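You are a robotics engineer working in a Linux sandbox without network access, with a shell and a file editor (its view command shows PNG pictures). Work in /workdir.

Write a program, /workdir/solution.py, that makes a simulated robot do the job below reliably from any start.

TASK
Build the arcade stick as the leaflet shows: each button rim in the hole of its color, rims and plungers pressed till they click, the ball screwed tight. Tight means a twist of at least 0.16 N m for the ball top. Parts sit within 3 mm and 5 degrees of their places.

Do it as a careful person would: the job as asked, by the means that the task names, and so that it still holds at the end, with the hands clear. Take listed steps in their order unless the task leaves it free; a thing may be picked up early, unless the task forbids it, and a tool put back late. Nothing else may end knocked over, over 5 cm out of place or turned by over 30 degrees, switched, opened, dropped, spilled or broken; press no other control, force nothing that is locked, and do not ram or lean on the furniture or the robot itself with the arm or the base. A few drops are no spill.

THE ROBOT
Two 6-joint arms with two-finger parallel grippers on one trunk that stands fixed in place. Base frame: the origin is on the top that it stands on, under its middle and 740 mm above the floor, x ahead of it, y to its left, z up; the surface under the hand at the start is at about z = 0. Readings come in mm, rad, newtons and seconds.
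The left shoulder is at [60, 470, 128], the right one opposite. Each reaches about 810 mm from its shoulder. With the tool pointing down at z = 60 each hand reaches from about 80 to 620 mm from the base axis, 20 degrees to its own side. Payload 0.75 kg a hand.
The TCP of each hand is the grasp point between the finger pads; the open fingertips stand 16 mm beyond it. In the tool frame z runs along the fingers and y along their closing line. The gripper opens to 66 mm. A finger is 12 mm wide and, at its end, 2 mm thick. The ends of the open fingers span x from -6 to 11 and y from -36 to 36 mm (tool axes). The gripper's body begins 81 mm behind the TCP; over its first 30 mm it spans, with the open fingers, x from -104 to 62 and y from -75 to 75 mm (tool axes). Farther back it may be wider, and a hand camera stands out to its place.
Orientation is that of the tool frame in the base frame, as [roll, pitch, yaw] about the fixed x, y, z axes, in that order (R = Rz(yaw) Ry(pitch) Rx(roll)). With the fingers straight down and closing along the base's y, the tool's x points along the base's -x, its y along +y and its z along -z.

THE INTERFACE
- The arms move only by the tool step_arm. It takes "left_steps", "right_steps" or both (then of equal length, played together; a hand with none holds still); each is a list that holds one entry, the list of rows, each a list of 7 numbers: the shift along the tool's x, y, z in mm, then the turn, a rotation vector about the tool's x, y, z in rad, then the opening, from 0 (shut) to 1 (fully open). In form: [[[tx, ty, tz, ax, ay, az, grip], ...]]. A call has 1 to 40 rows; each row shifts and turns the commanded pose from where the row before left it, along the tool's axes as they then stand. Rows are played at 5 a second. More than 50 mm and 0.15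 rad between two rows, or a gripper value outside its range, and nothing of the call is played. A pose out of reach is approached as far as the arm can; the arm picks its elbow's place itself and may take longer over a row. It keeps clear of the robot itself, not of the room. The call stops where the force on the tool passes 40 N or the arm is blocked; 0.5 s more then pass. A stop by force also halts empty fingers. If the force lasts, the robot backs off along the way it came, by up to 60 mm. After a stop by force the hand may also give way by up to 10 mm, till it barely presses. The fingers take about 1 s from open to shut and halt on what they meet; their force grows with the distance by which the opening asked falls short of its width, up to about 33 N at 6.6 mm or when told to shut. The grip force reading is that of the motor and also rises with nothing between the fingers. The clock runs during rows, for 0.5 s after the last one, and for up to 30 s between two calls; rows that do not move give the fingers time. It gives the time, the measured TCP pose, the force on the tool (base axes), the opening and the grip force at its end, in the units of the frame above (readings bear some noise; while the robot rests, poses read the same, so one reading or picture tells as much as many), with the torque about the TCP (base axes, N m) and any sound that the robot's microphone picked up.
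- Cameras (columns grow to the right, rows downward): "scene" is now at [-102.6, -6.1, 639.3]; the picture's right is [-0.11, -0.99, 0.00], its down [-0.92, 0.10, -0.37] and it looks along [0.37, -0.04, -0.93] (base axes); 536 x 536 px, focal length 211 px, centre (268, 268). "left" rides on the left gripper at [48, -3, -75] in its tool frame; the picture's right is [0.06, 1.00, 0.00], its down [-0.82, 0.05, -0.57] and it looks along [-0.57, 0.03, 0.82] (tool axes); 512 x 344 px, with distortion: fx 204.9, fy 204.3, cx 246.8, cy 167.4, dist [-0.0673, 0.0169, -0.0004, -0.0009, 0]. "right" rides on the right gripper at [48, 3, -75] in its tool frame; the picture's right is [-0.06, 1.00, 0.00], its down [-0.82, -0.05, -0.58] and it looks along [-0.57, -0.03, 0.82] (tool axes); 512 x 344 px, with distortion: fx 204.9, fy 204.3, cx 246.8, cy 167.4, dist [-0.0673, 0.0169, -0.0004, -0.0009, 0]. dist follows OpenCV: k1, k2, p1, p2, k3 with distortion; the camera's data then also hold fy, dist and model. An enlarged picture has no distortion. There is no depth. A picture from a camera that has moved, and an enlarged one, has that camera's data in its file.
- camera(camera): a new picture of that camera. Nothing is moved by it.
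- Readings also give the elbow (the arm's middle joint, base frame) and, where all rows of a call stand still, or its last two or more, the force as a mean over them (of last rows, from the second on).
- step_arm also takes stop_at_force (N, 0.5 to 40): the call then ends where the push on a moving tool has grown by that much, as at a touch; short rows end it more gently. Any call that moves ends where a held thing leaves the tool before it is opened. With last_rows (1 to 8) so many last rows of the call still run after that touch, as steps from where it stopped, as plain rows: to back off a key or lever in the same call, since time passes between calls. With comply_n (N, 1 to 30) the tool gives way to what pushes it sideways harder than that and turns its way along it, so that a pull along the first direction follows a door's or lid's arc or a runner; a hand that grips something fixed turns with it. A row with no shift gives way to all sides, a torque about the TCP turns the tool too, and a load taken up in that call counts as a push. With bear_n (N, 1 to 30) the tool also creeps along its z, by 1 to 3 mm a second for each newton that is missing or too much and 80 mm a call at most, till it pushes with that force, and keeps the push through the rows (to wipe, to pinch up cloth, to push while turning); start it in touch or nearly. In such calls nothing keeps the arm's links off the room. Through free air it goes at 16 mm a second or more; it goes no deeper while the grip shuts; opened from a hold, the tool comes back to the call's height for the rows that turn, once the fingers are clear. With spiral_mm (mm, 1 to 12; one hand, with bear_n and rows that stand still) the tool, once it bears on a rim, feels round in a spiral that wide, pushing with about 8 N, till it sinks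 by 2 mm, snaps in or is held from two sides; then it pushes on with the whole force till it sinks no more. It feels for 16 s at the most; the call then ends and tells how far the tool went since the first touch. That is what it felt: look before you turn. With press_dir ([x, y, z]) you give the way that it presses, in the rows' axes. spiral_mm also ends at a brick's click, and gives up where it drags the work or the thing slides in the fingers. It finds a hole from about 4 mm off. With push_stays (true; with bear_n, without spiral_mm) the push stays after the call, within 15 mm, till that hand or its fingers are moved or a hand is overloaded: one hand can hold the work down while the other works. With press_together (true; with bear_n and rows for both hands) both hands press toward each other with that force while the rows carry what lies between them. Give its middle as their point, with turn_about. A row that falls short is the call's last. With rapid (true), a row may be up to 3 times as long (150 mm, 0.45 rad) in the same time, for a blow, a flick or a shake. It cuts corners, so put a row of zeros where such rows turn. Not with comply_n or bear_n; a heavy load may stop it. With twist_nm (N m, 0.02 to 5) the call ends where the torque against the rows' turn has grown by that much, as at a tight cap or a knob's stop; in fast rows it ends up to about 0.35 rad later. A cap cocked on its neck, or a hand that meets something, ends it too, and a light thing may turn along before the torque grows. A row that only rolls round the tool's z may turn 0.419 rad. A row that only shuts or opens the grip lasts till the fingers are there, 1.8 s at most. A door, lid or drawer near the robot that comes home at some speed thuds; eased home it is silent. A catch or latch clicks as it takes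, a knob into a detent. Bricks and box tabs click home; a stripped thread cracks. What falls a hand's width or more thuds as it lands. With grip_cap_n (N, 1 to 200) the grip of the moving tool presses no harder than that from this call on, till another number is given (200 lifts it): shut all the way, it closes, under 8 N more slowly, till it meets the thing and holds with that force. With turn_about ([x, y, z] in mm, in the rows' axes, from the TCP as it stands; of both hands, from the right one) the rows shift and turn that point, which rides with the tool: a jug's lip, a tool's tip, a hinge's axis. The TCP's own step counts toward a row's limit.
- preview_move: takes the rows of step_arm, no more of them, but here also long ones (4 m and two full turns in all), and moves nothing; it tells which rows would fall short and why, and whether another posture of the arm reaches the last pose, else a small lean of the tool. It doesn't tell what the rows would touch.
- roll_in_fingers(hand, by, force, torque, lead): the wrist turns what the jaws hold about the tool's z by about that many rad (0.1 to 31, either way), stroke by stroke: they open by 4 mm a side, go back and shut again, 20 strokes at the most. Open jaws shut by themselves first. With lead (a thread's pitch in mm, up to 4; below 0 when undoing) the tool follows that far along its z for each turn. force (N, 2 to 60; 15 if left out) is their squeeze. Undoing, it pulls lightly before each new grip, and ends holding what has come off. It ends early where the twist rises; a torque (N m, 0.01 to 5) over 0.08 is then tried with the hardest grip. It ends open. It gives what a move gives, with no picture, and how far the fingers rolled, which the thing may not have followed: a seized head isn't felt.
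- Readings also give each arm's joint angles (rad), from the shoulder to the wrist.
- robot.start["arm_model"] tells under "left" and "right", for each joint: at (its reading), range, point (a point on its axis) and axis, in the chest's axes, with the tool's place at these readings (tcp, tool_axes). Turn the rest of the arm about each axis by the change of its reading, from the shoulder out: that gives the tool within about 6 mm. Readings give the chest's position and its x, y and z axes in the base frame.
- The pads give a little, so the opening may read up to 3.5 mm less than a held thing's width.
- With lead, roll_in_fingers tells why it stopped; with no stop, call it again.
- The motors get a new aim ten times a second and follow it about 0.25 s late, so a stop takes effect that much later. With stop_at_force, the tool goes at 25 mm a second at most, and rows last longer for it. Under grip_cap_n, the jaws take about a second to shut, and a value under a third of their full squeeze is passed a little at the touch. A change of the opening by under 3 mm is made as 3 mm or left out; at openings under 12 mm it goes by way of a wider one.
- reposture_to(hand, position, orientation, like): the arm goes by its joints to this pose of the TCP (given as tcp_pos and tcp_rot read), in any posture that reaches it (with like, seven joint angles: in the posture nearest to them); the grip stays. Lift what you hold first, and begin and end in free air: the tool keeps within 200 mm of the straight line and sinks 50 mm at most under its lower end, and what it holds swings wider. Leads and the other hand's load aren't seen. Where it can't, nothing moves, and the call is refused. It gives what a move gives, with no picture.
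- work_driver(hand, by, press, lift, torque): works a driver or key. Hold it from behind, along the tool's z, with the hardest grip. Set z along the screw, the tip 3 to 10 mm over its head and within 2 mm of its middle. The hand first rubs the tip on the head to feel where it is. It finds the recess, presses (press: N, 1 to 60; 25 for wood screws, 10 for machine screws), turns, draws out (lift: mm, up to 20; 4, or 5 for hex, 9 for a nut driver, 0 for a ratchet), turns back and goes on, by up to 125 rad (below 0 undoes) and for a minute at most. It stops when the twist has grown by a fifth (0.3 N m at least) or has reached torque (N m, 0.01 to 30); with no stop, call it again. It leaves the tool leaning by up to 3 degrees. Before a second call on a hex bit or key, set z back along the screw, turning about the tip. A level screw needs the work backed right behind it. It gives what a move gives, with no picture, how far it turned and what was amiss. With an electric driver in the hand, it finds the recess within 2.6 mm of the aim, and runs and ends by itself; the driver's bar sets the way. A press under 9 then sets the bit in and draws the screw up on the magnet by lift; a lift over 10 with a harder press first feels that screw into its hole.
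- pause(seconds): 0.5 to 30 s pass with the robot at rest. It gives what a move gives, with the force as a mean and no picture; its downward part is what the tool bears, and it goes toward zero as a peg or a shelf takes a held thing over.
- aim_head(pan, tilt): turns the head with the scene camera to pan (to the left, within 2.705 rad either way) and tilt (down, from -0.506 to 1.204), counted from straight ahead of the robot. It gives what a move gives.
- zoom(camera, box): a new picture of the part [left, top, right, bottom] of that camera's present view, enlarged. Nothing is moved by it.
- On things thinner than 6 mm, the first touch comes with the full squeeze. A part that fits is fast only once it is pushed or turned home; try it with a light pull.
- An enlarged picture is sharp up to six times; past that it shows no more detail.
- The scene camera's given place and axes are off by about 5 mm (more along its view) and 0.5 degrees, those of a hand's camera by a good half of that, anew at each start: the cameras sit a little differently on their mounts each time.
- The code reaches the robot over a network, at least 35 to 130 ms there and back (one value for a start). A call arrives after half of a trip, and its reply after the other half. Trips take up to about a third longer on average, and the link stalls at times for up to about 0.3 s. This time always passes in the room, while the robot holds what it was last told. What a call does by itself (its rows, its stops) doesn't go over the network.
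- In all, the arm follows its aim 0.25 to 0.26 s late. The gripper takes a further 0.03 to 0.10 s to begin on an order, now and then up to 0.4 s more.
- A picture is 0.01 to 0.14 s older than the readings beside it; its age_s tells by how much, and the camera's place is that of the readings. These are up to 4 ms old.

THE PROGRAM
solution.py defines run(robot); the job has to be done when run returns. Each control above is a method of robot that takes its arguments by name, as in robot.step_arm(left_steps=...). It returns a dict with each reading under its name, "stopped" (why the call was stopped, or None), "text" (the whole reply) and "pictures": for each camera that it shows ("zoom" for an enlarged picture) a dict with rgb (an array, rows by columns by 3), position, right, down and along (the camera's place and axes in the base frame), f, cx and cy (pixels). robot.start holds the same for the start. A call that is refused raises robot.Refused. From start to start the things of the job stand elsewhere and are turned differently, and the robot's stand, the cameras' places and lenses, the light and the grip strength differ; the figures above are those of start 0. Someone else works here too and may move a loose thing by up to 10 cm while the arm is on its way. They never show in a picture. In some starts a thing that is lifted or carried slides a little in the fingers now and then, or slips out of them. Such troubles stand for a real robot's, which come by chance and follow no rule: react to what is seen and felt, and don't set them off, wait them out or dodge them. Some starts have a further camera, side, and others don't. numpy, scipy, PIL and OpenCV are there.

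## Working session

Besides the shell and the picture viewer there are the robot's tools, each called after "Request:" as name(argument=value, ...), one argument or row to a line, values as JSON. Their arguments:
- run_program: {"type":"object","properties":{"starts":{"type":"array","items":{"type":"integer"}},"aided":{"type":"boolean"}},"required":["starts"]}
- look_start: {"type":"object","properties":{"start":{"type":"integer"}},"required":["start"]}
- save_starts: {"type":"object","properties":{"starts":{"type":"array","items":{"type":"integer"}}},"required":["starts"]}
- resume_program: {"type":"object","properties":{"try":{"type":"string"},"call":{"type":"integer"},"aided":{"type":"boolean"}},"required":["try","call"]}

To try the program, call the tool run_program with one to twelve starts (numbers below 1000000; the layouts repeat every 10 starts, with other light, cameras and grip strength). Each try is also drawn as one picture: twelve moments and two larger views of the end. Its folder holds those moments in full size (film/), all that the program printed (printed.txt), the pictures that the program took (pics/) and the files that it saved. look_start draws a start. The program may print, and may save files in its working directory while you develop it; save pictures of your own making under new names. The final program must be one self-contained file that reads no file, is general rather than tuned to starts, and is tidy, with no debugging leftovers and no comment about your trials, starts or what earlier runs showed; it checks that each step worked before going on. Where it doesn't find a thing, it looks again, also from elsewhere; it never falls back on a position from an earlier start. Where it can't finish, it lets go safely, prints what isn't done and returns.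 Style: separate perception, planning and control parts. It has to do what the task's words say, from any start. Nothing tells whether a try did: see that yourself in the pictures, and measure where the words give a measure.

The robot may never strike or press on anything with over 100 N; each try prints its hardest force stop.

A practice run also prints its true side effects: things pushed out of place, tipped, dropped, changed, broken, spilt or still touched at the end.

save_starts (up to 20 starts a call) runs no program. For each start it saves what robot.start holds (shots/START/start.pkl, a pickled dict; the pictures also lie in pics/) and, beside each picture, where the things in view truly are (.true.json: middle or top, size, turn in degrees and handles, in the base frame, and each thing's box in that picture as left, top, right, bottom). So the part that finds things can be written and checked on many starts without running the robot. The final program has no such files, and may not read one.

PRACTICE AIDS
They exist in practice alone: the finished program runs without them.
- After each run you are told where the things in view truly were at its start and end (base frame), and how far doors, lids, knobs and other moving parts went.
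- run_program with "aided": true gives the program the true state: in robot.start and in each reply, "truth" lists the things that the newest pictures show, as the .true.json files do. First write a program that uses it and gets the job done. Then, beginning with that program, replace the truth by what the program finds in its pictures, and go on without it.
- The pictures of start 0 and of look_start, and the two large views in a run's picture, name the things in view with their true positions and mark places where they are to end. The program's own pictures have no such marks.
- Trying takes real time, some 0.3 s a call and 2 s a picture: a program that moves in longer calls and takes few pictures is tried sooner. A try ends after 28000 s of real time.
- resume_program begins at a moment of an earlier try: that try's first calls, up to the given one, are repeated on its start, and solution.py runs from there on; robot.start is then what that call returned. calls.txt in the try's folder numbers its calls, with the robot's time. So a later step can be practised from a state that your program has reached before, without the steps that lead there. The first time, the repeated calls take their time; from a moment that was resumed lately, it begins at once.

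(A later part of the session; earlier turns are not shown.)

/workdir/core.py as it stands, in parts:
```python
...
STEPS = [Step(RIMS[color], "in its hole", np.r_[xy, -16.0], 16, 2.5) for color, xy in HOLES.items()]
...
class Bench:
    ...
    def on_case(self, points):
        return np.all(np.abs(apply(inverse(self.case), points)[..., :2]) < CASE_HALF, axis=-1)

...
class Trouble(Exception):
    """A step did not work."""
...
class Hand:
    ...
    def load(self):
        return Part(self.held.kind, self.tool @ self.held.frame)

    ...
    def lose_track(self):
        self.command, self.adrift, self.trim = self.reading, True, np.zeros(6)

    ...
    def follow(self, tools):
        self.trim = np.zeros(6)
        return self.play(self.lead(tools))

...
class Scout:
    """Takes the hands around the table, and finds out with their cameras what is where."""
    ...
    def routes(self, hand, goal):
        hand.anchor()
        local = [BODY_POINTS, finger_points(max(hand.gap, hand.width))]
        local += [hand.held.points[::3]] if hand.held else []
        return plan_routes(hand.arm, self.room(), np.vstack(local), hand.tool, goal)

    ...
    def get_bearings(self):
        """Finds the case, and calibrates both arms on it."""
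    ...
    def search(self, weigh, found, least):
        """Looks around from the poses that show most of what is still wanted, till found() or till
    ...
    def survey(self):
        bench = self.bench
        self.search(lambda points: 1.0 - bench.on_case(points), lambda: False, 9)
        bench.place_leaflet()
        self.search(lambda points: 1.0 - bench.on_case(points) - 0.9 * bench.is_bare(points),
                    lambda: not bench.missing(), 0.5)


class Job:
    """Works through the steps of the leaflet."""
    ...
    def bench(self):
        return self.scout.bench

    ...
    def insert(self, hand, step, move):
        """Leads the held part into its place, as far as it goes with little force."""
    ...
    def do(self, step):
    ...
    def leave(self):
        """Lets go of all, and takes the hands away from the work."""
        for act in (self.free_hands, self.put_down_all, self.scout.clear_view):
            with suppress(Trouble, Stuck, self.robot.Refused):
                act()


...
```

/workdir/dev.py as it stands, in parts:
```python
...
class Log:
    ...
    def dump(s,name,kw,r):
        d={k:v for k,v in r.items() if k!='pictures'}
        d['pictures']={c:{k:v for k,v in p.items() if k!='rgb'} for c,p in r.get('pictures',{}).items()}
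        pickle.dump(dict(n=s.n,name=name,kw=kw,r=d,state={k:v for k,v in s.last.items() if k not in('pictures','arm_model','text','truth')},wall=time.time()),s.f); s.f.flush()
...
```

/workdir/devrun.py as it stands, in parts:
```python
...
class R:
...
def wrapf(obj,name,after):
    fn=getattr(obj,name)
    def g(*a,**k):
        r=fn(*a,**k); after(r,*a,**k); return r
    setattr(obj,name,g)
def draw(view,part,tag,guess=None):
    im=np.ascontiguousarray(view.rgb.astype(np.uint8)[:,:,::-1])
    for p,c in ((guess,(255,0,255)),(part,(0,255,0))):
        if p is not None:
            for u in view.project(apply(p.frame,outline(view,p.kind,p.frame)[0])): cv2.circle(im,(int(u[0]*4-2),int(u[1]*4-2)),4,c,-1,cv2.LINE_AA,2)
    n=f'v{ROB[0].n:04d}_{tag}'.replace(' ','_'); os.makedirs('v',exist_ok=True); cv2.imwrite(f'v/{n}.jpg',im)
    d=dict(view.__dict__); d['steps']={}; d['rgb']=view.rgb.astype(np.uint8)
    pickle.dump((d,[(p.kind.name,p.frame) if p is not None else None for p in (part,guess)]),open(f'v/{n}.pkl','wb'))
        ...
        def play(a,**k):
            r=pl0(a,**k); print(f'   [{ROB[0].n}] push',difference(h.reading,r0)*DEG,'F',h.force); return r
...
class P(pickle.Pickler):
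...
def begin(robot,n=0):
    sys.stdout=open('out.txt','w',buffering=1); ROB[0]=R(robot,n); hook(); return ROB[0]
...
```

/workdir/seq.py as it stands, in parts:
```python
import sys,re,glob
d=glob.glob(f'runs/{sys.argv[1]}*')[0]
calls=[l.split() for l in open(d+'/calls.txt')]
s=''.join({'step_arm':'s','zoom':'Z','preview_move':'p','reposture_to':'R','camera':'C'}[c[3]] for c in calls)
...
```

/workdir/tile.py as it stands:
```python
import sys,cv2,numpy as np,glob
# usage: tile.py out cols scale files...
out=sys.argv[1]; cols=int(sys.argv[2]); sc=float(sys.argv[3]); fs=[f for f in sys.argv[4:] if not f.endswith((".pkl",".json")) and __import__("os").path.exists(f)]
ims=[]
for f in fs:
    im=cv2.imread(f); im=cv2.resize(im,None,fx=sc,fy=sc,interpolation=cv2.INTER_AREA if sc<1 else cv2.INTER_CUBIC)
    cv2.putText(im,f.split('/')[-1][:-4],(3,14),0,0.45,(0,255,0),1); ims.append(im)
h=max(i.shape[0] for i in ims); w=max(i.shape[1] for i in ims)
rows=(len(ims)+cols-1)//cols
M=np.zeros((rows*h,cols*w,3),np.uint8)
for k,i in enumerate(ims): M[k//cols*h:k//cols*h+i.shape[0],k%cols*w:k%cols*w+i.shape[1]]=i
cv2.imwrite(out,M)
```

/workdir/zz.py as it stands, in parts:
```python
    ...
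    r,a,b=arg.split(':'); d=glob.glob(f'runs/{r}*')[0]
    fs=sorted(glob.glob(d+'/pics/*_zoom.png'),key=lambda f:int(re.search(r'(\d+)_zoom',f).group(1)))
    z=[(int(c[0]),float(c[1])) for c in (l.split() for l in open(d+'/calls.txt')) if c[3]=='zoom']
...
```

View /workdir/a.png

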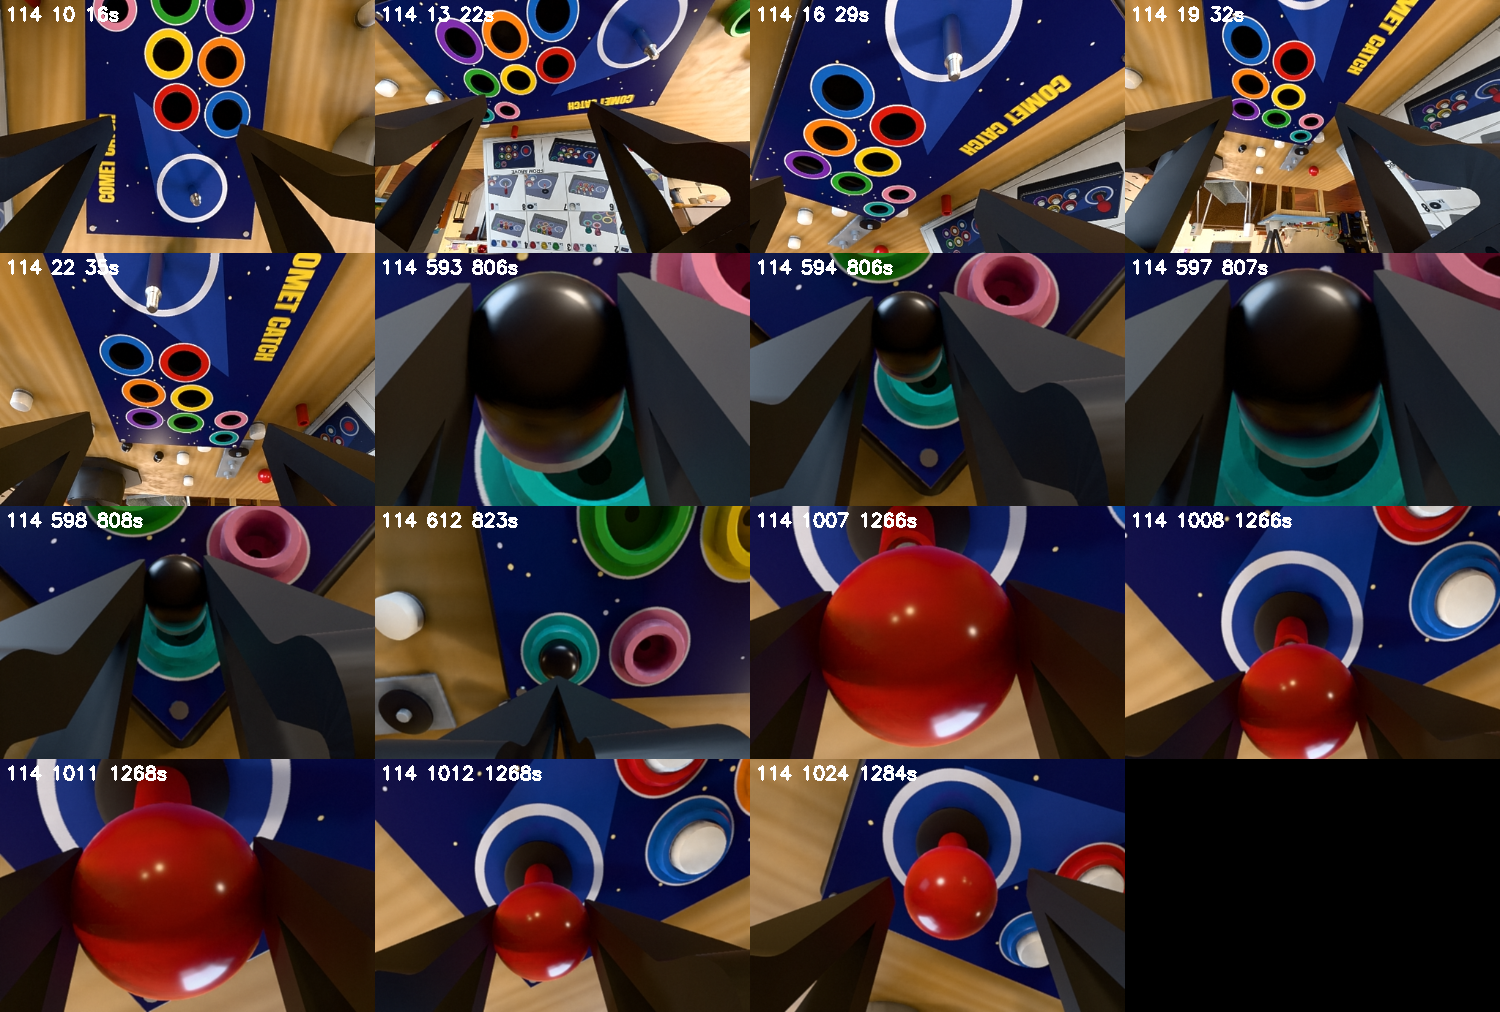

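```bash
cd /workdir && cat full.py; cat > droptest.py <<'E'
"""dev: lets go of each part once on its way, to exercise the recovery"""
from devrun import *
import devrun, core
def drops(robot,which=range(19),steps=range(19),lo=0.0,hi=1.0,seed=0):
    r=begin(robot,0); dice=np.random.default_rng(seed+int(robot.start['left_tcp_pos'][0]*10)); todo=[False]
    mv=Scout.move
    def move(s,hand,goal):
        if hand.held and todo[0]:
            todo[0]=False; route=s.routes(hand,goal)[0]; k=int(dice.uniform(lo,hi)*len(route))
            if k: hand.follow(route[:k])
            print(f'DROP [{r.n}]',hand.held.kind.name,'at',hand.load.middle,'over case' if s.bench.on_case(hand.load.middle) else 'over table')
            hand.gap=hand.width+8; hand.play([hand.command]); hand.gap=0; hand.play([hand.command]); hand.lose_track()
            raise Trouble('dropped')
        return mv(s,hand,goal)
    Scout.move=move
    def ti(_,b,view):
        if b.leaflet is not None: draw(view,None,'scan'); P(open(f'v/b{r.n:04d}.pkl','wb')).dump(b)
    wrapf(Bench,'take_in',ti)
    job=Job(r)
    try:
        job.scout.get_bearings(); job.scout.survey()
        for k in steps:
            todo[0]=k in which
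            try: job.do(STEPS[k]); print('DONE',STEPS[k])
            except Stuck as e:
                print('STUCK',STEPS[k],e); job.placed_by=None; job.leave()
                job.bench.done.append(STEPS[k])
        job.leave()
    except Exception: traceback.print_exc(file=sys.stdout)
    print('END',r.n,r.t,time.time()-T0)
E
cat > solution.py <<'E'
import sys; sys.path.insert(0,'/workdir')
from droptest import *
def run(robot): drops(robot)
E
```

```text
import sys; sys.path.insert(0,'/workdir')
import devrun
def run(robot): devrun.full(robot)
```

Request:
run_program(
  starts=[113,114,115,118],
)

```text
start 113: the program ran to its end; ended at 8112 s after 5706 calls; force stops 0; side effects: none; picture: runs/039_start113/film.png
truly, at the start (base frame, mm): arcade stick case middle [183.0, -55.0, 47.0], turned -83.0 degrees; dust cover middle [385.0, -288.0, 15.0], turned -93.0 degrees; shaft sleeve middle [419.0, -432.0, 7.0], turned 91.0 degrees; red button rim middle [332.0, 137.0, 12.0], turned 157.0 degrees; yellow button rim middle [269.0, 244.0, 12.0], turned -54.0 degrees; green button rim middle [194.0, 243.0, 12.0], turned 173.0 degrees; blue button rim middle [119.0, 190.0, 12.0], turned -152.0 degrees; orange button rim middle [296.0, 428.0, 12.0], turned 82.0 degrees; purple button rim middle [267.0, 325.0, 12.0], turned -32.0 degrees; pink button rim middle [419.0, 220.0, 12.0], turned 168.0 degrees; teal button rim middle [336.0, 59.0, 12.0], turned -83.0 degrees; white plunger middle [218.0, -336.0, 11.0], turned 119.0 degrees; white plunger middle [253.0, -285.0, 11.0], turned 75.0 degrees; white plunger middle [322.0, -258.0, 11.0], turned 79.0 degrees; white plunger middle [452.0, -392.0, 11.0], turned 30.0 degrees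; white plunger middle [333.0, -78.0, 11.0], turned -93.0 degrees
truly, at the end (base frame, mm): arcade stick case middle [182.0, -56.0, 47.0], turned -82.0 degrees; dust cover middle [350.0, -400.0, 5.0], turned -179.0 degrees; shaft sleeve middle [150.0, 32.0, 66.0], turned -36.0 degrees; red button rim middle [232.0, 29.0, 64.0], turned 163.0 degrees; yellow button rim middle [197.0, -90.0, 48.0], turned 103.0 degrees; green button rim middle [199.0, -138.0, 48.0], turned -45.0 degrees; blue button rim middle [130.0, -47.0, 48.0], turned 117.0 degrees; orange button rim middle [146.0, -93.0, 48.0], turned -37.0 degrees; purple button rim middle [149.0, -141.0, 48.0], turned 60.0 degrees; pink button rim middle [251.0, -119.0, 48.0], turned 100.0 degrees; teal button rim middle [257.0, -163.0, 48.0], turned -86.0 degrees; white plunger middle [179.0, -54.0, 20.0], turned -4.0 degrees; white plunger middle [249.0, -47.0, 63.0], turned 80.0 degrees; white plunger middle [199.0, -138.0, 56.0], turned 108.0 degrees; white plunger middle [197.0, -90.0, 56.0], turned 106.0 degrees; white plunger middle [180.0, -29.0, 19.0], turned 162.0 degrees

start 114: the program ran to its end; ended at 10506 s after 8121 calls; force stops 3, the hardest at 40 N; side effects: none; picture: runs/039_start114/film.png
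truly, at the start (base frame, mm): arcade stick case middle [255.0, -50.0, 47.0], turned -90.0 degrees; dust cover middle [367.0, -284.0, 15.0], turned -87.0 degrees; shaft sleeve middle [424.0, -156.0, 14.0], turned -61.0 degrees; red button rim middle [64.0, 322.0, 12.0], turned 175.0 degrees; yellow button rim middle [219.0, 239.0, 12.0], turned -109.0 degrees; green button rim middle [258.0, 164.0, 12.0], turned -162.0 degrees; blue button rim middle [217.0, 316.0, 12.0], turned -125.0 degrees; orange button rim middle [328.0, 249.0, 12.0], turned 76.0 degrees; purple button rim middle [129.0, 316.0, 12.0], turned 69.0 degrees; pink button rim middle [26.0, 220.0, 12.0], turned -73.0 degrees; teal button rim middle [137.0, 249.0, 12.0], turned -86.0 degrees; white plunger middle [36.0, -164.0, 11.0], turned 46.0 degrees; white plunger middle [300.0, -264.0, 11.0], turned -1.0 degrees; white plunger middle [265.0, -329.0, 11.0], turned -63.0 degrees; white plunger middle [102.0, -237.0, 11.0], turned 28.0 degrees; white plunger middle [377.0, -208.0, 11.0], turned 122.0 degrees
truly, at the end (base frame, mm): arcade stick case middle [255.0, -50.0, 47.0], turned -90.0 degrees; dust cover middle [235.0, 41.0, 54.0], turned 57.0 degrees; shaft sleeve middle [433.0, -234.0, 7.0], turned -170.0 degrees; red button rim middle [236.0, 5.0, 64.0], turned -31.0 degrees; yellow button rim middle [265.0, -86.0, 48.0], turned -97.0 degrees; green button rim middle [260.0, -135.0, 48.0], turned -158.0 degrees; blue button rim middle [205.0, -34.0, 48.0], turned 48.0 degrees; orange button rim middle [215.0, -82.0, 48.0], turned -145.0 degrees; purple button rim middle [211.0, -130.0, 48.0], turned -167.0 degrees; pink button rim middle [23.0, 149.0, 12.0], turned -87.0 degrees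; teal button rim middle [295.0, -121.0, 64.0], turned -179.0 degrees; white plunger middle [253.0, -36.0, 39.0], turned 70.0 degrees; white plunger middle [262.0, -133.0, 64.0], turned 130.0 degrees; ball top middle [187.0, 163.0, 17.0], turned 149.0 degrees; orange bottle hood middle [310.0, 550.0, 24.0], turned -90.0 degrees; peg block middle [367.0, -351.0, 11.0], turned -85.0 degrees

start 115: the program ran to its end; ended at 12600 s after 9991 calls; force stops 0; side effects: none; picture: runs/039_start115/film.png
truly, at the start (base frame, mm): arcade stick case middle [325.0, -8.0, 47.0], turned -91.0 degrees; dust cover middle [398.0, -237.0, 15.0], turned -90.0 degrees; shaft sleeve middle [347.0, -268.0, 14.0], turned 177.0 degrees; red button rim middle [184.0, 3.0, 12.0], turned -44.0 degrees; yellow button rim middle [104.0, 202.0, 12.0], turned -166.0 degrees; green button rim middle [369.0, 240.0, 12.0], turned 55.0 degrees; blue button rim middle [214.0, 410.0, 12.0], turned 84.0 degrees; orange button rim middle [459.0, 293.0, 12.0], turned -37.0 degrees; purple button rim middle [451.0, 421.0, 12.0], turned -123.0 degrees; pink button rim middle [231.0, 317.0, 12.0], turned 85.0 degrees; teal button rim middle [164.0, 184.0, 12.0], turned 156.0 degrees; white plunger middle [340.0, -455.0, 11.0], turned 5.0 degrees; white plunger middle [542.0, -276.0, 11.0], turned 47.0 degrees; white plunger middle [78.0, -51.0, 11.0], turned -15.0 degrees; white plunger middle [245.0, -240.0, 11.0], turned 35.0 degrees; white plunger middle [411.0, -471.0, 11.0], turned -126.0 degrees
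truly, at the end (base frame, mm): arcade stick case middle [325.0, -7.0, 47.0], turned -91.0 degrees; dust cover middle [390.0, -233.0, 19.0], turned -96.0 degrees; shaft sleeve middle [307.0, 84.0, 66.0], turned -157.0 degrees; red button rim middle [326.0, 5.0, 48.0], turned 45.0 degrees; yellow button rim middle [275.0, 9.0, 48.0], turned 131.0 degrees; green button rim middle [330.0, -92.0, 48.0], turned -70.0 degrees; blue button rim middle [153.0, -82.0, 12.0], turned 111.0 degrees; orange button rim middle [113.0, -8.0, 16.0], turned 85.0 degrees; purple button rim middle [284.0, -39.0, 48.0], turned -3.0 degrees; pink button rim middle [384.0, -81.0, 48.0], turned -9.0 degrees; teal button rim middle [258.0, 44.0, 64.0], turned 117.0 degrees; white plunger middle [330.0, -92.0, 56.0], turned 51.0 degrees; white plunger middle [165.0, -414.0, 12.0], turned 45.0 degrees; small black plunger middle [377.0, -176.0, 9.0], turned 75.0 degrees; ball top middle [351.0, 199.0, 17.0], turned 68.0 degrees; orange bottle hood middle [360.0, 600.0, 24.0], turned -90.0 degrees

start 118: the program ran to its end; ended at 8237 s after 6374 calls; force stops 2, the hardest at 47 N; side effects: none; picture: runs/039_start118/film.png
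truly, at the start (base frame, mm): arcade stick case middle [312.0, -10.0, 47.0], turned 87.0 degrees; dust cover middle [459.0, -180.0, 15.0], turned -92.0 degrees; shaft sleeve middle [150.0, -104.0, 14.0], turned -169.0 degrees; red button rim middle [470.0, 196.0, 12.0], turned -3.0 degrees; yellow button rim middle [132.0, 20.0, 12.0], turned -59.0 degrees; green button rim middle [164.0, 278.0, 12.0], turned -8.0 degrees; blue button rim middle [392.0, 380.0, 12.0], turned 130.0 degrees; orange button rim middle [263.0, 410.0, 12.0], turned 166.0 degrees; purple button rim middle [312.0, 286.0, 12.0], turned 113.0 degrees; pink button rim middle [241.0, 232.0, 12.0], turned -158.0 degrees; teal button rim middle [310.0, 208.0, 12.0], turned 16.0 degrees; white plunger middle [264.0, -244.0, 11.0], turned -18.0 degrees; white plunger middle [525.0, -349.0, 11.0], turned 126.0 degrees; white plunger middle [98.0, -224.0, 11.0], turned 62.0 degrees; white plunger middle [159.0, -42.0, 11.0], turned -178.0 degrees; white plunger middle [454.0, 96.0, 11.0], turned -8.0 degrees
truly, at the end (base frame, mm): arcade stick case middle [312.0, -10.0, 47.0], turned 87.0 degrees; dust cover middle [420.0, -198.0, 5.0], turned -89.0 degrees; shaft sleeve middle [234.0, -112.0, 66.0], turned -169.0 degrees; red button rim middle [312.0, -22.0, 48.0], turned -120.0 degrees; yellow button rim middle [240.0, 26.0, 64.0], turned -8.0 degrees; green button rim middle [310.0, 74.0, 48.0], turned -1.0 degrees; blue button rim middle [361.0, -28.0, 48.0], turned -69.0 degrees; orange button rim middle [354.0, 20.0, 48.0], turned -95.0 degrees; purple button rim middle [354.0, 157.0, 16.0], turned -168.0 degrees; pink button rim middle [256.0, 65.0, 48.0], turned -115.0 degrees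; teal button rim middle [258.0, 109.0, 48.0], turned -4.0 degrees; white plunger middle [387.0, 67.0, 19.0], turned 177.0 degrees; white plunger middle [303.0, 28.0, 42.0], turned 34.0 degrees; white plunger middle [310.0, 74.0, 56.0], turned -5.0 degrees; small black plunger middle [256.0, 65.0, 56.0], turned 48.0 degrees; small black plunger middle [258.0, 109.0, 56.0], turned -164.0 degrees
```

```bash
cd /workdir && for s in 113 114 115 118; do echo == $s; grep -E "^(DROP|DONE|STUCK|END|Traceback)|^[a-z ]+(in|on) .*: " runs/039_start$s/out.txt | grep -v ": dropped" | cut -c1-130 | uniq -c | cut -c5-; done | head -230
```

```text
== 113
  1 teal rim in its hole: the teal rim is not where it was
  1 DROP [204] teal rim at [ 241.9 -169.   118.6] over case
  1 STUCK teal rim in its hole no teal rim was found that a hand can use
  1 DROP [477] pink rim at [386.  166.5 106. ] over table
  1 DONE pink rim in its hole
  1 DROP [569] green rim at [267.2 251.8 138.1] over table
  1 DONE green rim in its hole
  1 yellow rim in its hole: the yellow rim is not where it was
  1 DROP [663] yellow rim at [226.1  63.  142.7] over case
  1 DONE yellow rim in its hole
  1 DROP [741] red rim at [227.2  28.3 104.6] over case
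  1 STUCK red rim in its hole no red rim was found that a hand can use
  1 DROP [1014] purple rim at [256.3 325.4 105.5] over table
  1 purple rim in its hole: the fingers missed the purple rim
  1 purple rim in its hole: the purple rim slipped out
  1 DONE purple rim in its hole
  1 DROP [1358] orange rim at [266.1 363.6 157.1] over table
  1 DONE orange rim in its hole
  1 DROP [1432] blue rim at [112.8 198.1 128.9] over table
  1 DONE blue rim in its hole
  1 DROP [1509] black plunger at [ 274.8 -336.1   79. ] over table
  1 black plunger in the teal rim: the black plunger is not in its place
  1 DONE black plunger in the teal rim
  1 STUCK black plunger in the pink rim no black plunger was found that a hand can use
  1 DROP [2507] white plunger at [ 312.3 -106.7   97.3] over table
  1 DONE white plunger in the green rim
  1 DROP [2581] white plunger at [ 192.1 -128.7  112.6] over case
  1 DONE white plunger in the yellow rim
  1 DROP [3131] white plunger at [ 202.1 -340.6   87.9] over table
  3 white plunger in the red rim: the white plunger is not in its place
  1 STUCK white plunger in the red rim no white plunger was found that a hand can use
  1 STUCK white plunger in the purple rim no white plunger was found that a hand can use
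  1 STUCK white plunger in the orange rim no white plunger was found that a hand can use
  1 STUCK white plunger in the blue rim no white plunger was found that a hand can use
  1 DROP [5136] dust cover at [ 369.5 -302.9   92.7] over table
  1 dust cover on the shaft: the fingers missed the dust cover
  1 dust cover on the shaft: no hand can bring the dust cover to its place
  1 STUCK dust cover on the shaft no dust cover was found that a hand can use
  1 DROP [5429] sleeve at [ 326.4 -378.9  149. ] over table
  1 DONE sleeve on the shaft
  1 DROP [5512] ball at [ 198.1 -475.3   66.9] over table
  1 DONE ball on the shaft
  1 END 5706 8112.3 6340.579493761063
== 114
  1 DROP [184] teal rim at [ 297.2 -117.   154.2] over case
  1 STUCK teal rim in its hole no teal rim was found that a hand can use
  1 DROP [465] pink rim at [312.5 -86.3 109.4] over case
  1 STUCK pink rim in its hole no pink rim was found that a hand can use
  1 DROP [753] green rim at [221.5 234.8 148.9] over table
  1 green rim in its hole: the fingers missed the green rim
  1 green rim in its hole: the green rim slipped out
  4 green rim in its hole: the fingers missed the green rim
  1 DONE green rim in its hole
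  1 DROP [1193] yellow rim at [243.8 110.3 152.3] over table
  1 yellow rim in its hole: the yellow rim does not go into its place
  1 DONE yellow rim in its hole
  1 DROP [1414] red rim at [229.3  -6.7 148.2] over case
  1 STUCK red rim in its hole no red rim was found that a hand can use
  1 DROP [1692] purple rim at [204.6 -94.5 150.6] over case
  5 purple rim in its hole: the fingers missed the purple rim
  1 purple rim in its hole: the purple rim is not where it was
  2 purple rim in its hole: the fingers missed the purple rim
  1 DONE purple rim in its hole
  1 DROP [2041] orange rim at [273.6 163.3 158.6] over table
  1 DONE orange rim in its hole
  1 DROP [2117] blue rim at [202.1 274.2 153.8] over table
  1 DONE blue rim in its hole
  1 DROP [2234] black plunger at [ 254.3 -378.6   99.1] over table
  2 black plunger in the teal rim: the black plunger is not in its place
  1 STUCK black plunger in the teal rim no black plunger was found that a hand can use
  1 STUCK black plunger in the pink rim no black plunger was found that a hand can use
  1 DROP [3412] white plunger at [ 256.9 -143.1  118.6] over case
  1 white plunger in the green rim: the hand was stopped on its way down
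  1 white plunger in the green rim: the white plunger does not go into its place
  1 white plunger in the green rim: the hand was stopped on its way down
  1 STUCK white plunger in the green rim there is no place to put the white plunger down
  1 DROP [4081] white plunger at [ 328.  -457.9  200.4] over table
 14 white plunger in the yellow rim: 1.1166666666666667 is not a number from 0 to 1
  1 STUCK white plunger in the yellow rim too many tries
  1 DROP [4099] white plunger at [ 271.2 -356.9  105.2] over table
  3 white plunger in the red rim: the white plunger is not in its place
  1 white plunger in the red rim: the white plunger did not click
  2 white plunger in the red rim: the white plunger is not in its place
  1 STUCK white plunger in the red rim no white plunger was found that a hand can use
  1 STUCK white plunger in the purple rim no white plunger was found that a hand can use
  1 STUCK white plunger in the orange rim no white plunger was found that a hand can use
  1 STUCK white plunger in the blue rim no white plunger was found that a hand can use
  1 DROP [6487] dust cover at [ 365.1 -286.1   66. ] over table
  1 DONE dust cover on the shaft
  1 DROP [6552] sleeve at [346.9 -83.6 153.4] over case
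  1 sleeve on the shaft: no hand can bring the sleeve to its place
  1 STUCK sleeve on the shaft no sleeve was found that a hand can use
  1 DROP [6826] ball at [ 315.2 -281.1  130.5] over table
 13 ball on the shaft: the ball does not go into its place
  1 STUCK ball on the shaft too many tries
  1 END 8106 10506.1 9129.771155118942
== 115
  1 DROP [171] teal rim at [260.7  30.6 108.8] over case
  1 STUCK teal rim in its hole no teal rim was found that a hand can use
  1 pink rim in its hole: the pink rim is not where it was
  1 DROP [497] pink rim at [321.5 269.5 106. ] over table
  1 DONE pink rim in its hole
  1 DROP [604] green rim at [303.2 172.8 154.5] over table
  1 DONE green rim in its hole
  1 DROP [683] yellow rim at [289.5   3.4 114.6] over case
  1 STUCK yellow rim in its hole no yellow rim was found that a hand can use
  1 DROP [950] red rim at [228.9  28.3 104.3] over case
  1 DONE red rim in its hole
  1 DROP [1034] purple rim at [270.2 -42.9 116.4] over case
  1 STUCK purple rim in its hole no purple rim was found that a hand can use
  1 DROP [1327] orange rim at [386.  317.8 151.6] over table
  1 orange rim in its hole: the orange rim has tipped in the fingers
  3 orange rim in its hole: the orange rim does not go into its place
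  3 orange rim in its hole: the orange rim has tipped in the fingers
  1 orange rim in its hole: the orange rim does not go into its place
  1 orange rim in its hole: the orange rim has tipped in the fingers
  2 orange rim in its hole: the orange rim does not go into its place
  1 orange rim in its hole: the orange rim has tipped in the fingers
  1 orange rim in its hole: the orange rim does not go into its place
  1 STUCK orange rim in its hole too many tries
  1 DROP [2665] blue rim at [211.8 414.2 154.3] over table
  1 blue rim in its hole: the blue rim is not seen well in the fingers
  1 blue rim in its hole: the blue rim has tipped in the fingers
  4 blue rim in its hole: the blue rim does not go into its place
  1 blue rim in its hole: the blue rim has tipped in the fingers
  3 blue rim in its hole: the blue rim does not go into its place
  1 blue rim in its hole: the blue rim has tipped in the fingers
  1 blue rim in its hole: the blue rim does not go into its place
  1 STUCK blue rim in its hole too many tries
  1 DROP [3970] black plunger at [ 302.  -202.6  169.5] over table
  1 black plunger in the teal rim: the black plunger is not in its place
  1 black plunger in the teal rim: no hand can bring the black plunger to its place
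  1 STUCK black plunger in the teal rim no black plunger was found that a hand can use
  1 STUCK black plunger in the pink rim no black plunger was found that a hand can use
  1 DROP [4840] white plunger at [ 263.2 -201.6  113.7] over table
  1 DONE white plunger in the green rim
  1 DROP [4915] white plunger at [ 370.6 -378.4  114.8] over table
  3 white plunger in the yellow rim: the white plunger is not in its place
  2 white plunger in the yellow rim: the fingers missed the white plunger
  1 white plunger in the yellow rim: the white plunger is not in its place
  1 white plunger in the yellow rim: no hand can bring the white plunger to its place
  1 STUCK white plunger in the yellow rim no white plunger was found that a hand can use
  1 STUCK white plunger in the red rim no white plunger was found that a hand can use
  1 STUCK white plunger in the purple rim no white plunger was found that a hand can use
  1 STUCK white plunger in the orange rim no white plunger was found that a hand can use
  1 STUCK white plunger in the blue rim no white plunger was found that a hand can use
  2 dust cover on the shaft: the dust cover is not where it was
  1 STUCK dust cover on the shaft no dust cover was found that a hand can use
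  1 DROP [8809] sleeve at [ 336.7 -289.5   61.7] over table
  1 DONE sleeve on the shaft
  1 DROP [8874] ball at [159.9 -86.9  67.5] over table
 11 ball on the shaft: the ball does not go into its place
  1 STUCK ball on the shaft too many tries
  1 END 9991 12599.9 11681.778245210648
== 118
  1 DROP [193] teal rim at [295.4 190.  104. ] over table
  1 DONE teal rim in its hole
  1 DROP [266] pink rim at [248.2 129.2 105.1] over case
  1 DONE pink rim in its hole
  1 DROP [346] green rim at [241.3 174.6 105.8] over table
  1 DONE green rim in its hole
  1 DROP [425] yellow rim at [243.4  33.  105.6] over case
  1 STUCK yellow rim in its hole no yellow rim was found that a hand can use
  1 DROP [699] red rim at [446.9 178.1 117.2] over table
  1 DONE red rim in its hole
  1 DROP [775] purple rim at [336.  153.2 103.5] over table
  1 purple rim in its hole: no hand can bring the purple rim to its place
  1 STUCK purple rim in its hole no purple rim was found that a hand can use
  1 DROP [1067] orange rim at [259.5 394.6 106.8] over table
  1 DONE orange rim in its hole
  1 DROP [1141] blue rim at [385.2 184.5 114.8] over table
  1 DONE blue rim in its hole
  1 DROP [1238] black plunger at [183.9 -90.1 107.3] over table
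  1 black plunger in the teal rim: the black plunger does not go into its place
  1 DONE black plunger in the teal rim
  1 DROP [1459] black plunger at [ 282.4 -312.9  146.1] over table
  3 black plunger in the pink rim: the black plunger does not go into its place
  1 DONE black plunger in the pink rim
  1 DROP [1883] white plunger at [151.1   7.5 113.9] over table
  1 DONE white plunger in the green rim
  1 white plunger in the yellow rim: the white plunger is not where it was
  1 DROP [1990] white plunger at [ 285.5 -223.3  193.3] over table
  2 white plunger in the yellow rim: the white plunger is not in its place
  4 white plunger in the yellow rim: the white plunger did not click
  3 white plunger in the yellow rim: the white plunger is not in its place
  1 STUCK white plunger in the yellow rim no white plunger was found that a hand can use
  1 STUCK white plunger in the red rim no white plunger was found that a hand can use
  1 STUCK white plunger in the purple rim no white plunger was found that a hand can use
  1 STUCK white plunger in the orange rim no white plunger was found that a hand can use
  1 STUCK white plunger in the blue rim no white plunger was found that a hand can use
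  1 DROP [4542] dust cover at [ 396.3 -186.8  141. ] over table
  1 dust cover on the shaft: no hand can bring the dust cover to its place
  1 STUCK dust cover on the shaft no dust cover was found that a hand can use
  1 DROP [4806] sleeve at [ 233.6 -107.4  151. ] over case
  1 STUCK sleeve on the shaft no sleeve was found that a hand can use
  1 DROP [5071] ball at [ 349.8 -270.2  153. ] over table
 13 ball on the shaft: the ball does not go into its place
  1 STUCK ball on the shaft too many tries
  1 END 6374 8237.3 6841.617557048798
```

```bash
cd /workdir && awk '/DROP \[1238\]/,/DONE black plunger in the teal/' runs/039_start118/out.txt | grep -v "creep\|  held" | cut -c1-170 | head -70
```

```text
DROP [1238] black plunger at [183.9 -90.1 107.3] over table
  [1239] step_arm:  heard: thud
black plunger in the teal rim: dropped
SAVED trouble at call 1240
   [1243] rise 22.697050252414755 [186.2 -84.1 152.9]
 [1246] t=1649/1372 move right [171.  -89.  182.4] off [-1.8 -0.4  0.   0.   0.   0.2]
  [1249] identify black -> black plunger 0.72 [ 142.  -234.4   14.2] [ 0.  0. -1.]
   [1250] gap 33.6 -> 34.0 [168.6 -88.  187.2]
== [1252] t=1661/1389 black plunger in the teal rim from [ 264.3 -357.9    6.1] [ 0.2 -1.  -0. ] arm 1 final cost 15.7 pick z [-0.1, 0.62, -0.78] place z [0.56, 0.56, -0.
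 [1254] t=1667/1392 move right [ 260.6 -372.4   69.7] off [ 0.9 -0.6 -1.6 -0.2  0.1  0.1]
  [1256] identify black -> black plunger 0.92 [ 266.5 -358.6   10.4] [ 0.2 -1.   0. ]
  [1256] recognize fit black plunger 0.98 moved [ 2.2 -0.7  3.8 -2.5 -0.4 -0.3] mid [ 266.5 -358.6   10.4]
   [1262] gap 0 -> 16.2 [ 265.7 -369.3   21.1]
   [1263] rise 52.0 [ 266.2 -369.8   72.9]
 [1265] t=1684/1406 move right [245.5  97.6 124.5] off [ 0.5 -1.  -1.8  0.   0.3 -0.4]
  [1267] see_held fit black plunger 0.96 moved [ 0.1 -0.4  0.1 -0.5  0.5 -0. ] mid [255.4 105.5  97.5]
  [1268] case 42 of 50 moved [ 0.1  0.6  0.3  0.  -0.1 -0. ]
  [1271] see_held fit black plunger 0.96 moved [-0.4 -0.3  0.1 -0.3  0.2 -0. ] mid [255.3 110.6  79.8]
  [1272] case 38 of 52 moved [-0.2 -0.3  0.1  0.1 -0.2  0. ]
   [1280] sink rest 6.5
   [1282] rise 45.051624157095404 [248.2 104.9 124.2]
  [1284] see_held fit black plunger 0.96 moved [-0.3 -0.9 -0.1 -1.1  1.1  0. ] mid [253.7 105.2  99. ]
  [1285] case 40 of 47 moved [ 0.  -0.3  0.1 -0.1 -0.1 -0. ]
  [1288] see_held fit black plunger 0.97 moved [-0.   0.3  0.4  0.1 -0.1  0. ] mid [256.9 111.7  77.2]
  [1289] case 47 of 61 moved [ 0.3  0.7 -0.6  0.4 -0.2  0.1]
   [1297] sink rest 7.1
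   [1299] rise 45.237545961462146 [249. 107. 124.]
  [1301] see_held fit black plunger 1.0 moved [-1.8 -2.1  1.2 -4.2  4.4 -0. ] mid [253.4 103.3  99.1]
  [1302] case 42 of 51 moved [-0.2 -0.1  0.2 -0.  -0.1 -0. ]
  [1305] see_held fit black plunger 0.99 moved [-0.2  0.4 -0.1 -0.7  0.7  0. ] mid [255.1 110.8  78.4]
  [1306] case 47 of 65 moved [ 0.1  0.3 -0.3  0.3  0.1  0. ]
   [1314] sink rest 5.8
   [1316] rise 47.11697616459445 [248.1 103.9 123.3]
  [1318] see_held fit black plunger 0.97 moved [ 0.1 -0.3 -0.9 -1.2  1.2 -0. ] mid [252.6 104.1  98.8]
  [1319] case 40 of 45 moved [-0.3 -0.4 -0.2 -0.  -0.  -0.1]
  [1322] see_held fit black plunger 0.99 moved [ 0.   0.2 -0.  -0.2  0.2  0. ] mid [257.2 109.   78.6]
  [1323] case 47 of 65 moved [ 0.4  0.2 -0.1  0.3  0.   0.1]
   [1331] sink rest 6.6
   [1333] rise 45.06949734988707 [249.3 103.7 122.6]
  [1335] see_held fit black plunger 0.96 moved [-0.4 -0.2 -0.4 -0.1  0.1 -0. ] mid [252.5 105.8  98.4]
  [1336] case 41 of 45 moved [-0.5 -0.3 -0.1 -0.  -0.1 -0.1]
  [1339] see_held fit black plunger 0.95 moved [ 0.1  0.3  0.2 -0.   0.  -0. ] mid [255.4 111.3  79.8]
  [1340] case 46 of 61 moved [0.6 0.4 0.  0.2 0.1 0.1]
   [1348] sink rest 6.2
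   [1350] rise 45.74825896100012 [246.9 107.2 123.9]
black plunger in the teal rim: the black plunger does not go into its place
SAVED trouble at call 1350
   [1354] rise 25.12860464037206 [247.6 107.5 148.8]
 [1357] t=1767/1508 move right [149.3  94.2  71.6] off [-1.2  0.7 -1.3 -0.2  0.1  0.2]
  [1358] see_held fit black plunger 0.95 moved [-0.2 -0.8 -0.2 -0.4 -0.   0. ] mid [147.6 102.7  59.3]
   [1365] sink rest 8.7
   [1367] gap 33.6 -> 33.2 [151.1 101.6  20.3]
   [1368] rise 52.0 [150.5 101.6  72.8]
   [1369] gap 33.6 -> 33.8 [351.3 471.3 205.7]
 [1371] t=1794/1537 move right [ 356.5 -472.6  200. ] off [ 0.4  0.9 -1.1  0.2  0.1  0.1]
== [1373] t=1794/1538 black plunger in the teal rim from [150.7 109.6   9.6] [ 0. -1. -0.] arm 0 via [197.8 207.8   8.8] [0.7 0.7 0. ] cost 17.8 pick z [-0.01, 0.01, -1.0
 [1375] t=1799/1540 move left [149.4 105.5  73.5] off [ 0.6 -1.  -0.2 -0.1  0.4 -0. ]
  [1377] identify black -> black plunger 0.83 [151.7 111.7   6.6] [ 0. -1. -0.]
  [1377] recognize fit black plunger 0.92 moved [ 1.   2.1 -2.7  1.2  0.   0.1] mid [151.7 111.7   6.7]
   [1383] gap 0 -> 16.2 [150.6 100.5  17.8]
   [1384] rise 52.0 [150.3 101.7  69.3]
 [1386] t=1815/1554 move left [201.8 220.3  72.8] off [ 1.2  1.2 -1.6  0.2  0.  -0.2]
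  [1387] see_held fit black plunger 0.97 moved [-0.4 -0.3  2.1  0.2 -0.2 -0. ] mid [194.8 213.5  61.9]
   [1394] sink rest 9.6
   [1396] gap 33.6 -> 33.2 [206.2 215.9  19.9]
   [1397] rise 52.0 [206.  215.6  70.8]
   [1398] gap 33.6 -> 33.2 [206.8 214.6  72.4]
== [1400] t=1832/1573 black plunger in the teal rim from [197.9 208.1  10.3] [0.7 0.7 0. ] arm 0 final cost 7.8 pick z [-0.35, -0.35, -0.87] place z [0.87, -0.0, -0.5]
 [1402] t=1840/1578 move left [201.7 220.5  74.7] off [ 1.   0.9 -2.1  0.1  0.2  0. ]
  [1404] identify black -> black plunger 0.89 [197.9 207.9   9.2] [0.7 0.7 0. ]
```

```bash
cd /workdir && cd runs/039_start118/v && python3 ../../../tile.py /workdir/a.png 4 0.73 v1249_id* v1256_id* v1267_see* v1271_see* v1288_see* v1305_see* v1358_see* v1377_id* v1404_id* $(ls v14[1-3]*_see_held.jpg | head -3); cd /workdir;  awk '/\[1404\] identify/,/DONE black plunger in the teal/' runs/039_start118/out.txt | grep -v "creep\|  held" | cut -c1-170 | head -30
```

```text
  [1404] identify black -> black plunger 0.89 [197.9 207.9   9.2] [0.7 0.7 0. ]
  [1404] recognize fit black plunger 0.98 moved [ 0.1 -0.2 -1.2  0.6 -0.6  0.6] mid [197.9 208.    9.2]
   [1410] gap 0 -> 16.2 [205.1 213.8  21.8]
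   [1411] rise 52.0 [206.1 213.8  71.4]
 [1413] t=1855/1589 move left [240.9 118.1 122.9] off [-0.7 -0.1 -2.5  0.   0.5 -0.2]
  [1415] see_held fit black plunger 0.99 moved [-0.9  0.3  0.8 -0.   1.2  0. ] mid [252.1 117.   97.1]
  [1416] case 91 of 110 moved [ 0.2  0.2  0.4  0.1 -0.4 -0.1]
  [1419] see_held fit black plunger 0.97 moved [-0.  -0.2 -0.3 -0.   0.  -0. ] mid [256.1 113.3  79. ]
  [1420] case 171 of 187 moved [ 0.1 -0.   0.2  0.  -0.2  0. ]
   [1426] sink rest -0.3
   [1427] sink rest 0.1
   [1429] gap 25.6 -> 26.2 [243.8 112.4  70.4]
   [1430] rise 52.0 [243.4 112.1 119.6]
 [1432] t=1872/1607 move left [252.5 113.5 121. ] off [ 1.6  0.1 -2.3  0.2  0.5  0.1]
  [1434] case 113 of 126 moved [-0.4  0.1  0.1  0.   0.1  0. ]
   [1439] sink rest 9.5
  [1440] step_arm:  heard: snap
   [1440] push [-0.1  0.5 -0.9 -0.1  0.1 -0. ] F [ 1.8 -0.5 18.3]
   [1442] rise 40 [255.5 110.1 123.7]
SAVED black plunger in the teal rim at call 1442
DONE black plunger in the teal rim
```

View /workdir/a.png

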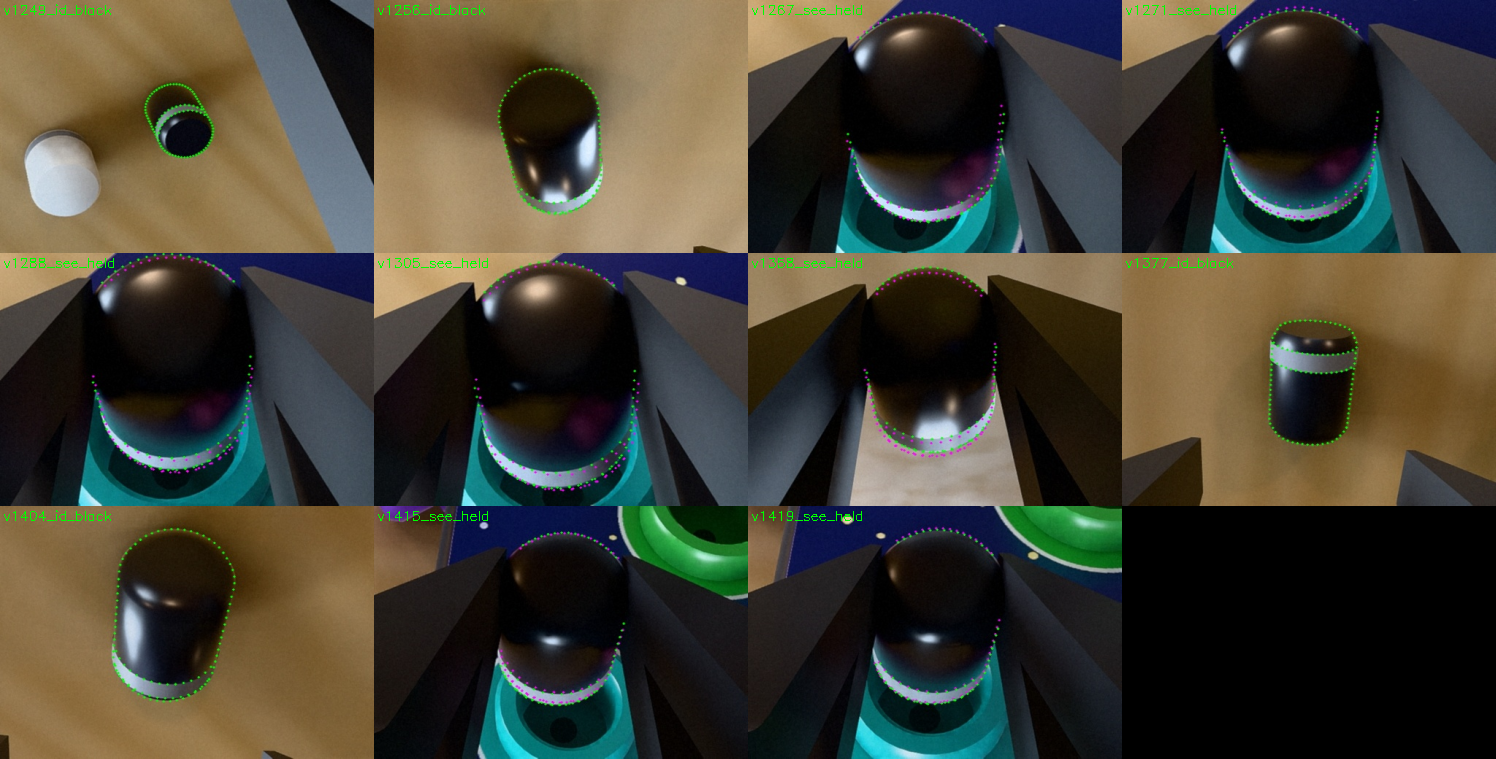

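```bash
cd /workdir && awk '/\[1265\] t=/,/\[1299\] rise/' runs/039_start118/out.txt | cut -c1-150 | head -50; cat > zz2.py <<'E'
import sys,glob,re,cv2,numpy as np
# zz2.py RUN n n n : the zoom pictures of these calls
d=glob.glob(f'runs/{sys.argv[1]}*')[0]; want=list(map(int,sys.argv[2:])); ims=[]
fs=sorted(glob.glob(d+'/pics/*_zoom.png'),key=lambda f:int(re.search(r'(\d+)_zoom',f).group(1)))
z=[int(c[0]) for c in (l.split() for l in open(d+'/calls.txt')) if c[3]=='zoom']
print(len(fs),len(z))
for f,n in zip(fs,z):
    if n in want:
        im=cv2.imread(f); cv2.putText(im,f'{n}',(5,20),0,0.6,(255,255,255),2); ims.append(im)
while len(ims)%3: ims.append(0*ims[0])
cv2.imwrite('a.png',np.vstack([np.hstack(ims[i:i+3]) for i in range(0,len(ims),3)]))
E
python3 zz2.py 039_start118 1268 1272 1289 1306 1323 1420
```

```text
 [1265] t=1684/1406 move right [245.5  97.6 124.5] off [ 0.5 -1.  -1.8  0.   0.3 -0.4]
   [1266] creep z=110.5 [ 1.8 -0.8 -2.5 -0.3  0.1 -0.2] trim [ 0.1 -0.1  0. ] F [-0.6  1.1  4.3]
  [1267] see_held fit black plunger 0.96 moved [ 0.1 -0.4  0.1 -0.5  0.5 -0. ] mid [255.4 105.5  97.5]
   held [-10.8   0.3  21.2] [ 46.    0.  -34.1] w 16.2
  [1268] case 42 of 50 moved [ 0.1  0.6  0.3  0.  -0.1 -0. ]
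   [1269] creep z=97.5 [ 1.  -0.2 -0.9  0.3 -0.   0.6] trim [ 0.1 -0.2 -0.1] F [-0.8  1.8  5. ]
   [1270] creep z=89.5 [ 0.  -0.8  0.5 -0.1  0.1  0.9] trim [ 0.2 -0.1 -0.1] F [-1.3  2.2  5.2]
  [1271] see_held fit black plunger 0.96 moved [-0.4 -0.3  0.1 -0.3  0.2 -0. ] mid [255.3 110.6  79.8]
   held [-11.    0.3  20.8] [ 46.2   0.  -33.8] w 16.2
  [1272] case 38 of 52 moved [-0.2 -0.3  0.1  0.1 -0.2  0. ]
   [1273] creep z=85.2 [-0.1  0.2  0.6  0.2  0.1  1. ] trim [ 0.1 -0.1 -0.1] F [-1.   2.4  5. ]
   [1274] creep z=82.7 [ 0.6 -0.9 -0.5 -0.2  0.1  1.1] trim [ 0.2 -0.1 -0.2] F [-1.9 -4.3  3. ]
   [1275] creep z=79.7 [ 1.1 -0.4  1.5  0.4  0.2  0.8] trim [ 0.2 -0.  -0.2] F [-1.5  1.4  5. ]
   [1276] creep z=78.6 [ 0.9 -0.2  2.4  0.2 -0.2  1. ] trim [ 0.2  0.1 -0.1] F [-3.5 -4.1  7.5]
   [1277] creepT z=78.5 [ 0.9 -0.3  2.5  0.2 -0.3  1.2] trim [ 0.2  0.3 -0.1] F [-3.7 -5.1  8.5]
   [1278] creepT z=78.5 [ 1.2  0.   2.6  0.4 -0.4  1.2] trim [0.2 0.5 0. ] F [-2.9 -5.4 10.8]
   [1279] creepT z=78.7 [ 1.2  0.   2.4  0.5 -0.3  1.1] trim [0.2 0.7 0.1] F [-3.4 -5.3 11.7]
   [1280] creepT z=78.6 [ 1.2  0.5  2.2  0.7 -0.4  1.1] trim [0.2 0.9 0.2] F [-3.7 -6.5 12.8]
   [1280] sink rest 6.5
   [1282] rise 45.051624157095404 [248.2 104.9 124.2]
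   [1283] creep z=110.5 [ 0.4 -0.2 -0.9  0.   0.4 -0.3] trim [ 0.1 -0.1  0.1] F [1.2 1.5 4. ]
  [1284] see_held fit black plunger 0.96 moved [-0.3 -0.9 -0.1 -1.1  1.1  0. ] mid [253.7 105.2  99. ]
   held [-11.6   0.7  20.3] [ 47.2  -0.  -32.5] w 16.2
  [1285] case 40 of 47 moved [ 0.  -0.3  0.1 -0.1 -0.1 -0. ]
   [1286] creep z=97.0 [ 0.4 -0.8 -0.8 -0.1  0.3 -0.2] trim [ 0.1 -0.   0.1] F [-0.3  1.9  4.2]
   [1287] creep z=89.0 [ 0.3 -0.5 -2.  -0.4  0.1 -0.2] trim [ 0.1 -0.2  0.2] F [ 0.6 -1.1  4. ]
  [1288] see_held fit black plunger 0.97 moved [-0.   0.3  0.4  0.1 -0.1  0. ] mid [256.9 111.7  77.2]
   held [-11.2   0.5  20.2] [ 47.1  -0.  -32.6] w 16.2
  [1289] case 47 of 61 moved [ 0.3  0.7 -0.6  0.4 -0.2  0.1]
   [1290] creep z=84.7 [-1.9  1.   0.2  0.2  0.2  0.2] trim [ 0.  -0.1  0.1] F [0.2 1.5 3.9]
   [1291] creep z=82.2 [-1.1  0.6  0.1  0.5  0.  -0. ] trim [ 0.  -0.1  0. ] F [0.6 2.3 4.6]
   [1292] creep z=79.8 [-0.7 -0.7  0.9  0.2 -0.7 -0.5] trim [-0.1 -0.  -0. ] F [-0.9 -5.8  5.9]
   [1293] creep z=78.2 [-0.8 -0.6  2.5  0.3 -0.8 -0.6] trim [-0.1  0.2 -0. ] F [ -4.2 -10.6   8.7]
   [1294] creepT z=78.2 [-0.7 -0.5  2.5  0.8 -0.7 -1.1] trim [-0.2  0.5  0. ] F [ -4.5 -12.   10. ]
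   [1295] creepT z=78.1 [ 0.   0.5  2.8  1.2 -1.3 -1.2] trim [-0.2  0.8  0.2] F [ -3.5 -10.1  11.2]
   [1296] creepT z=78.4 [ 0.4  0.7  2.4  1.6 -1.5 -1.1] trim [-0.2  1.1  0.2] F [-4.  -7.7 12.5]
   [1297] creepT z=78.3 [ 1.   0.8  2.5  1.8 -1.7 -1.2] trim [-0.2  1.4  0.3] F [ -3.4 -10.2  14.7]
   [1297] sink rest 7.1
   [1299] rise 45.237545961462146 [249. 107. 124.]
1437 1437
```

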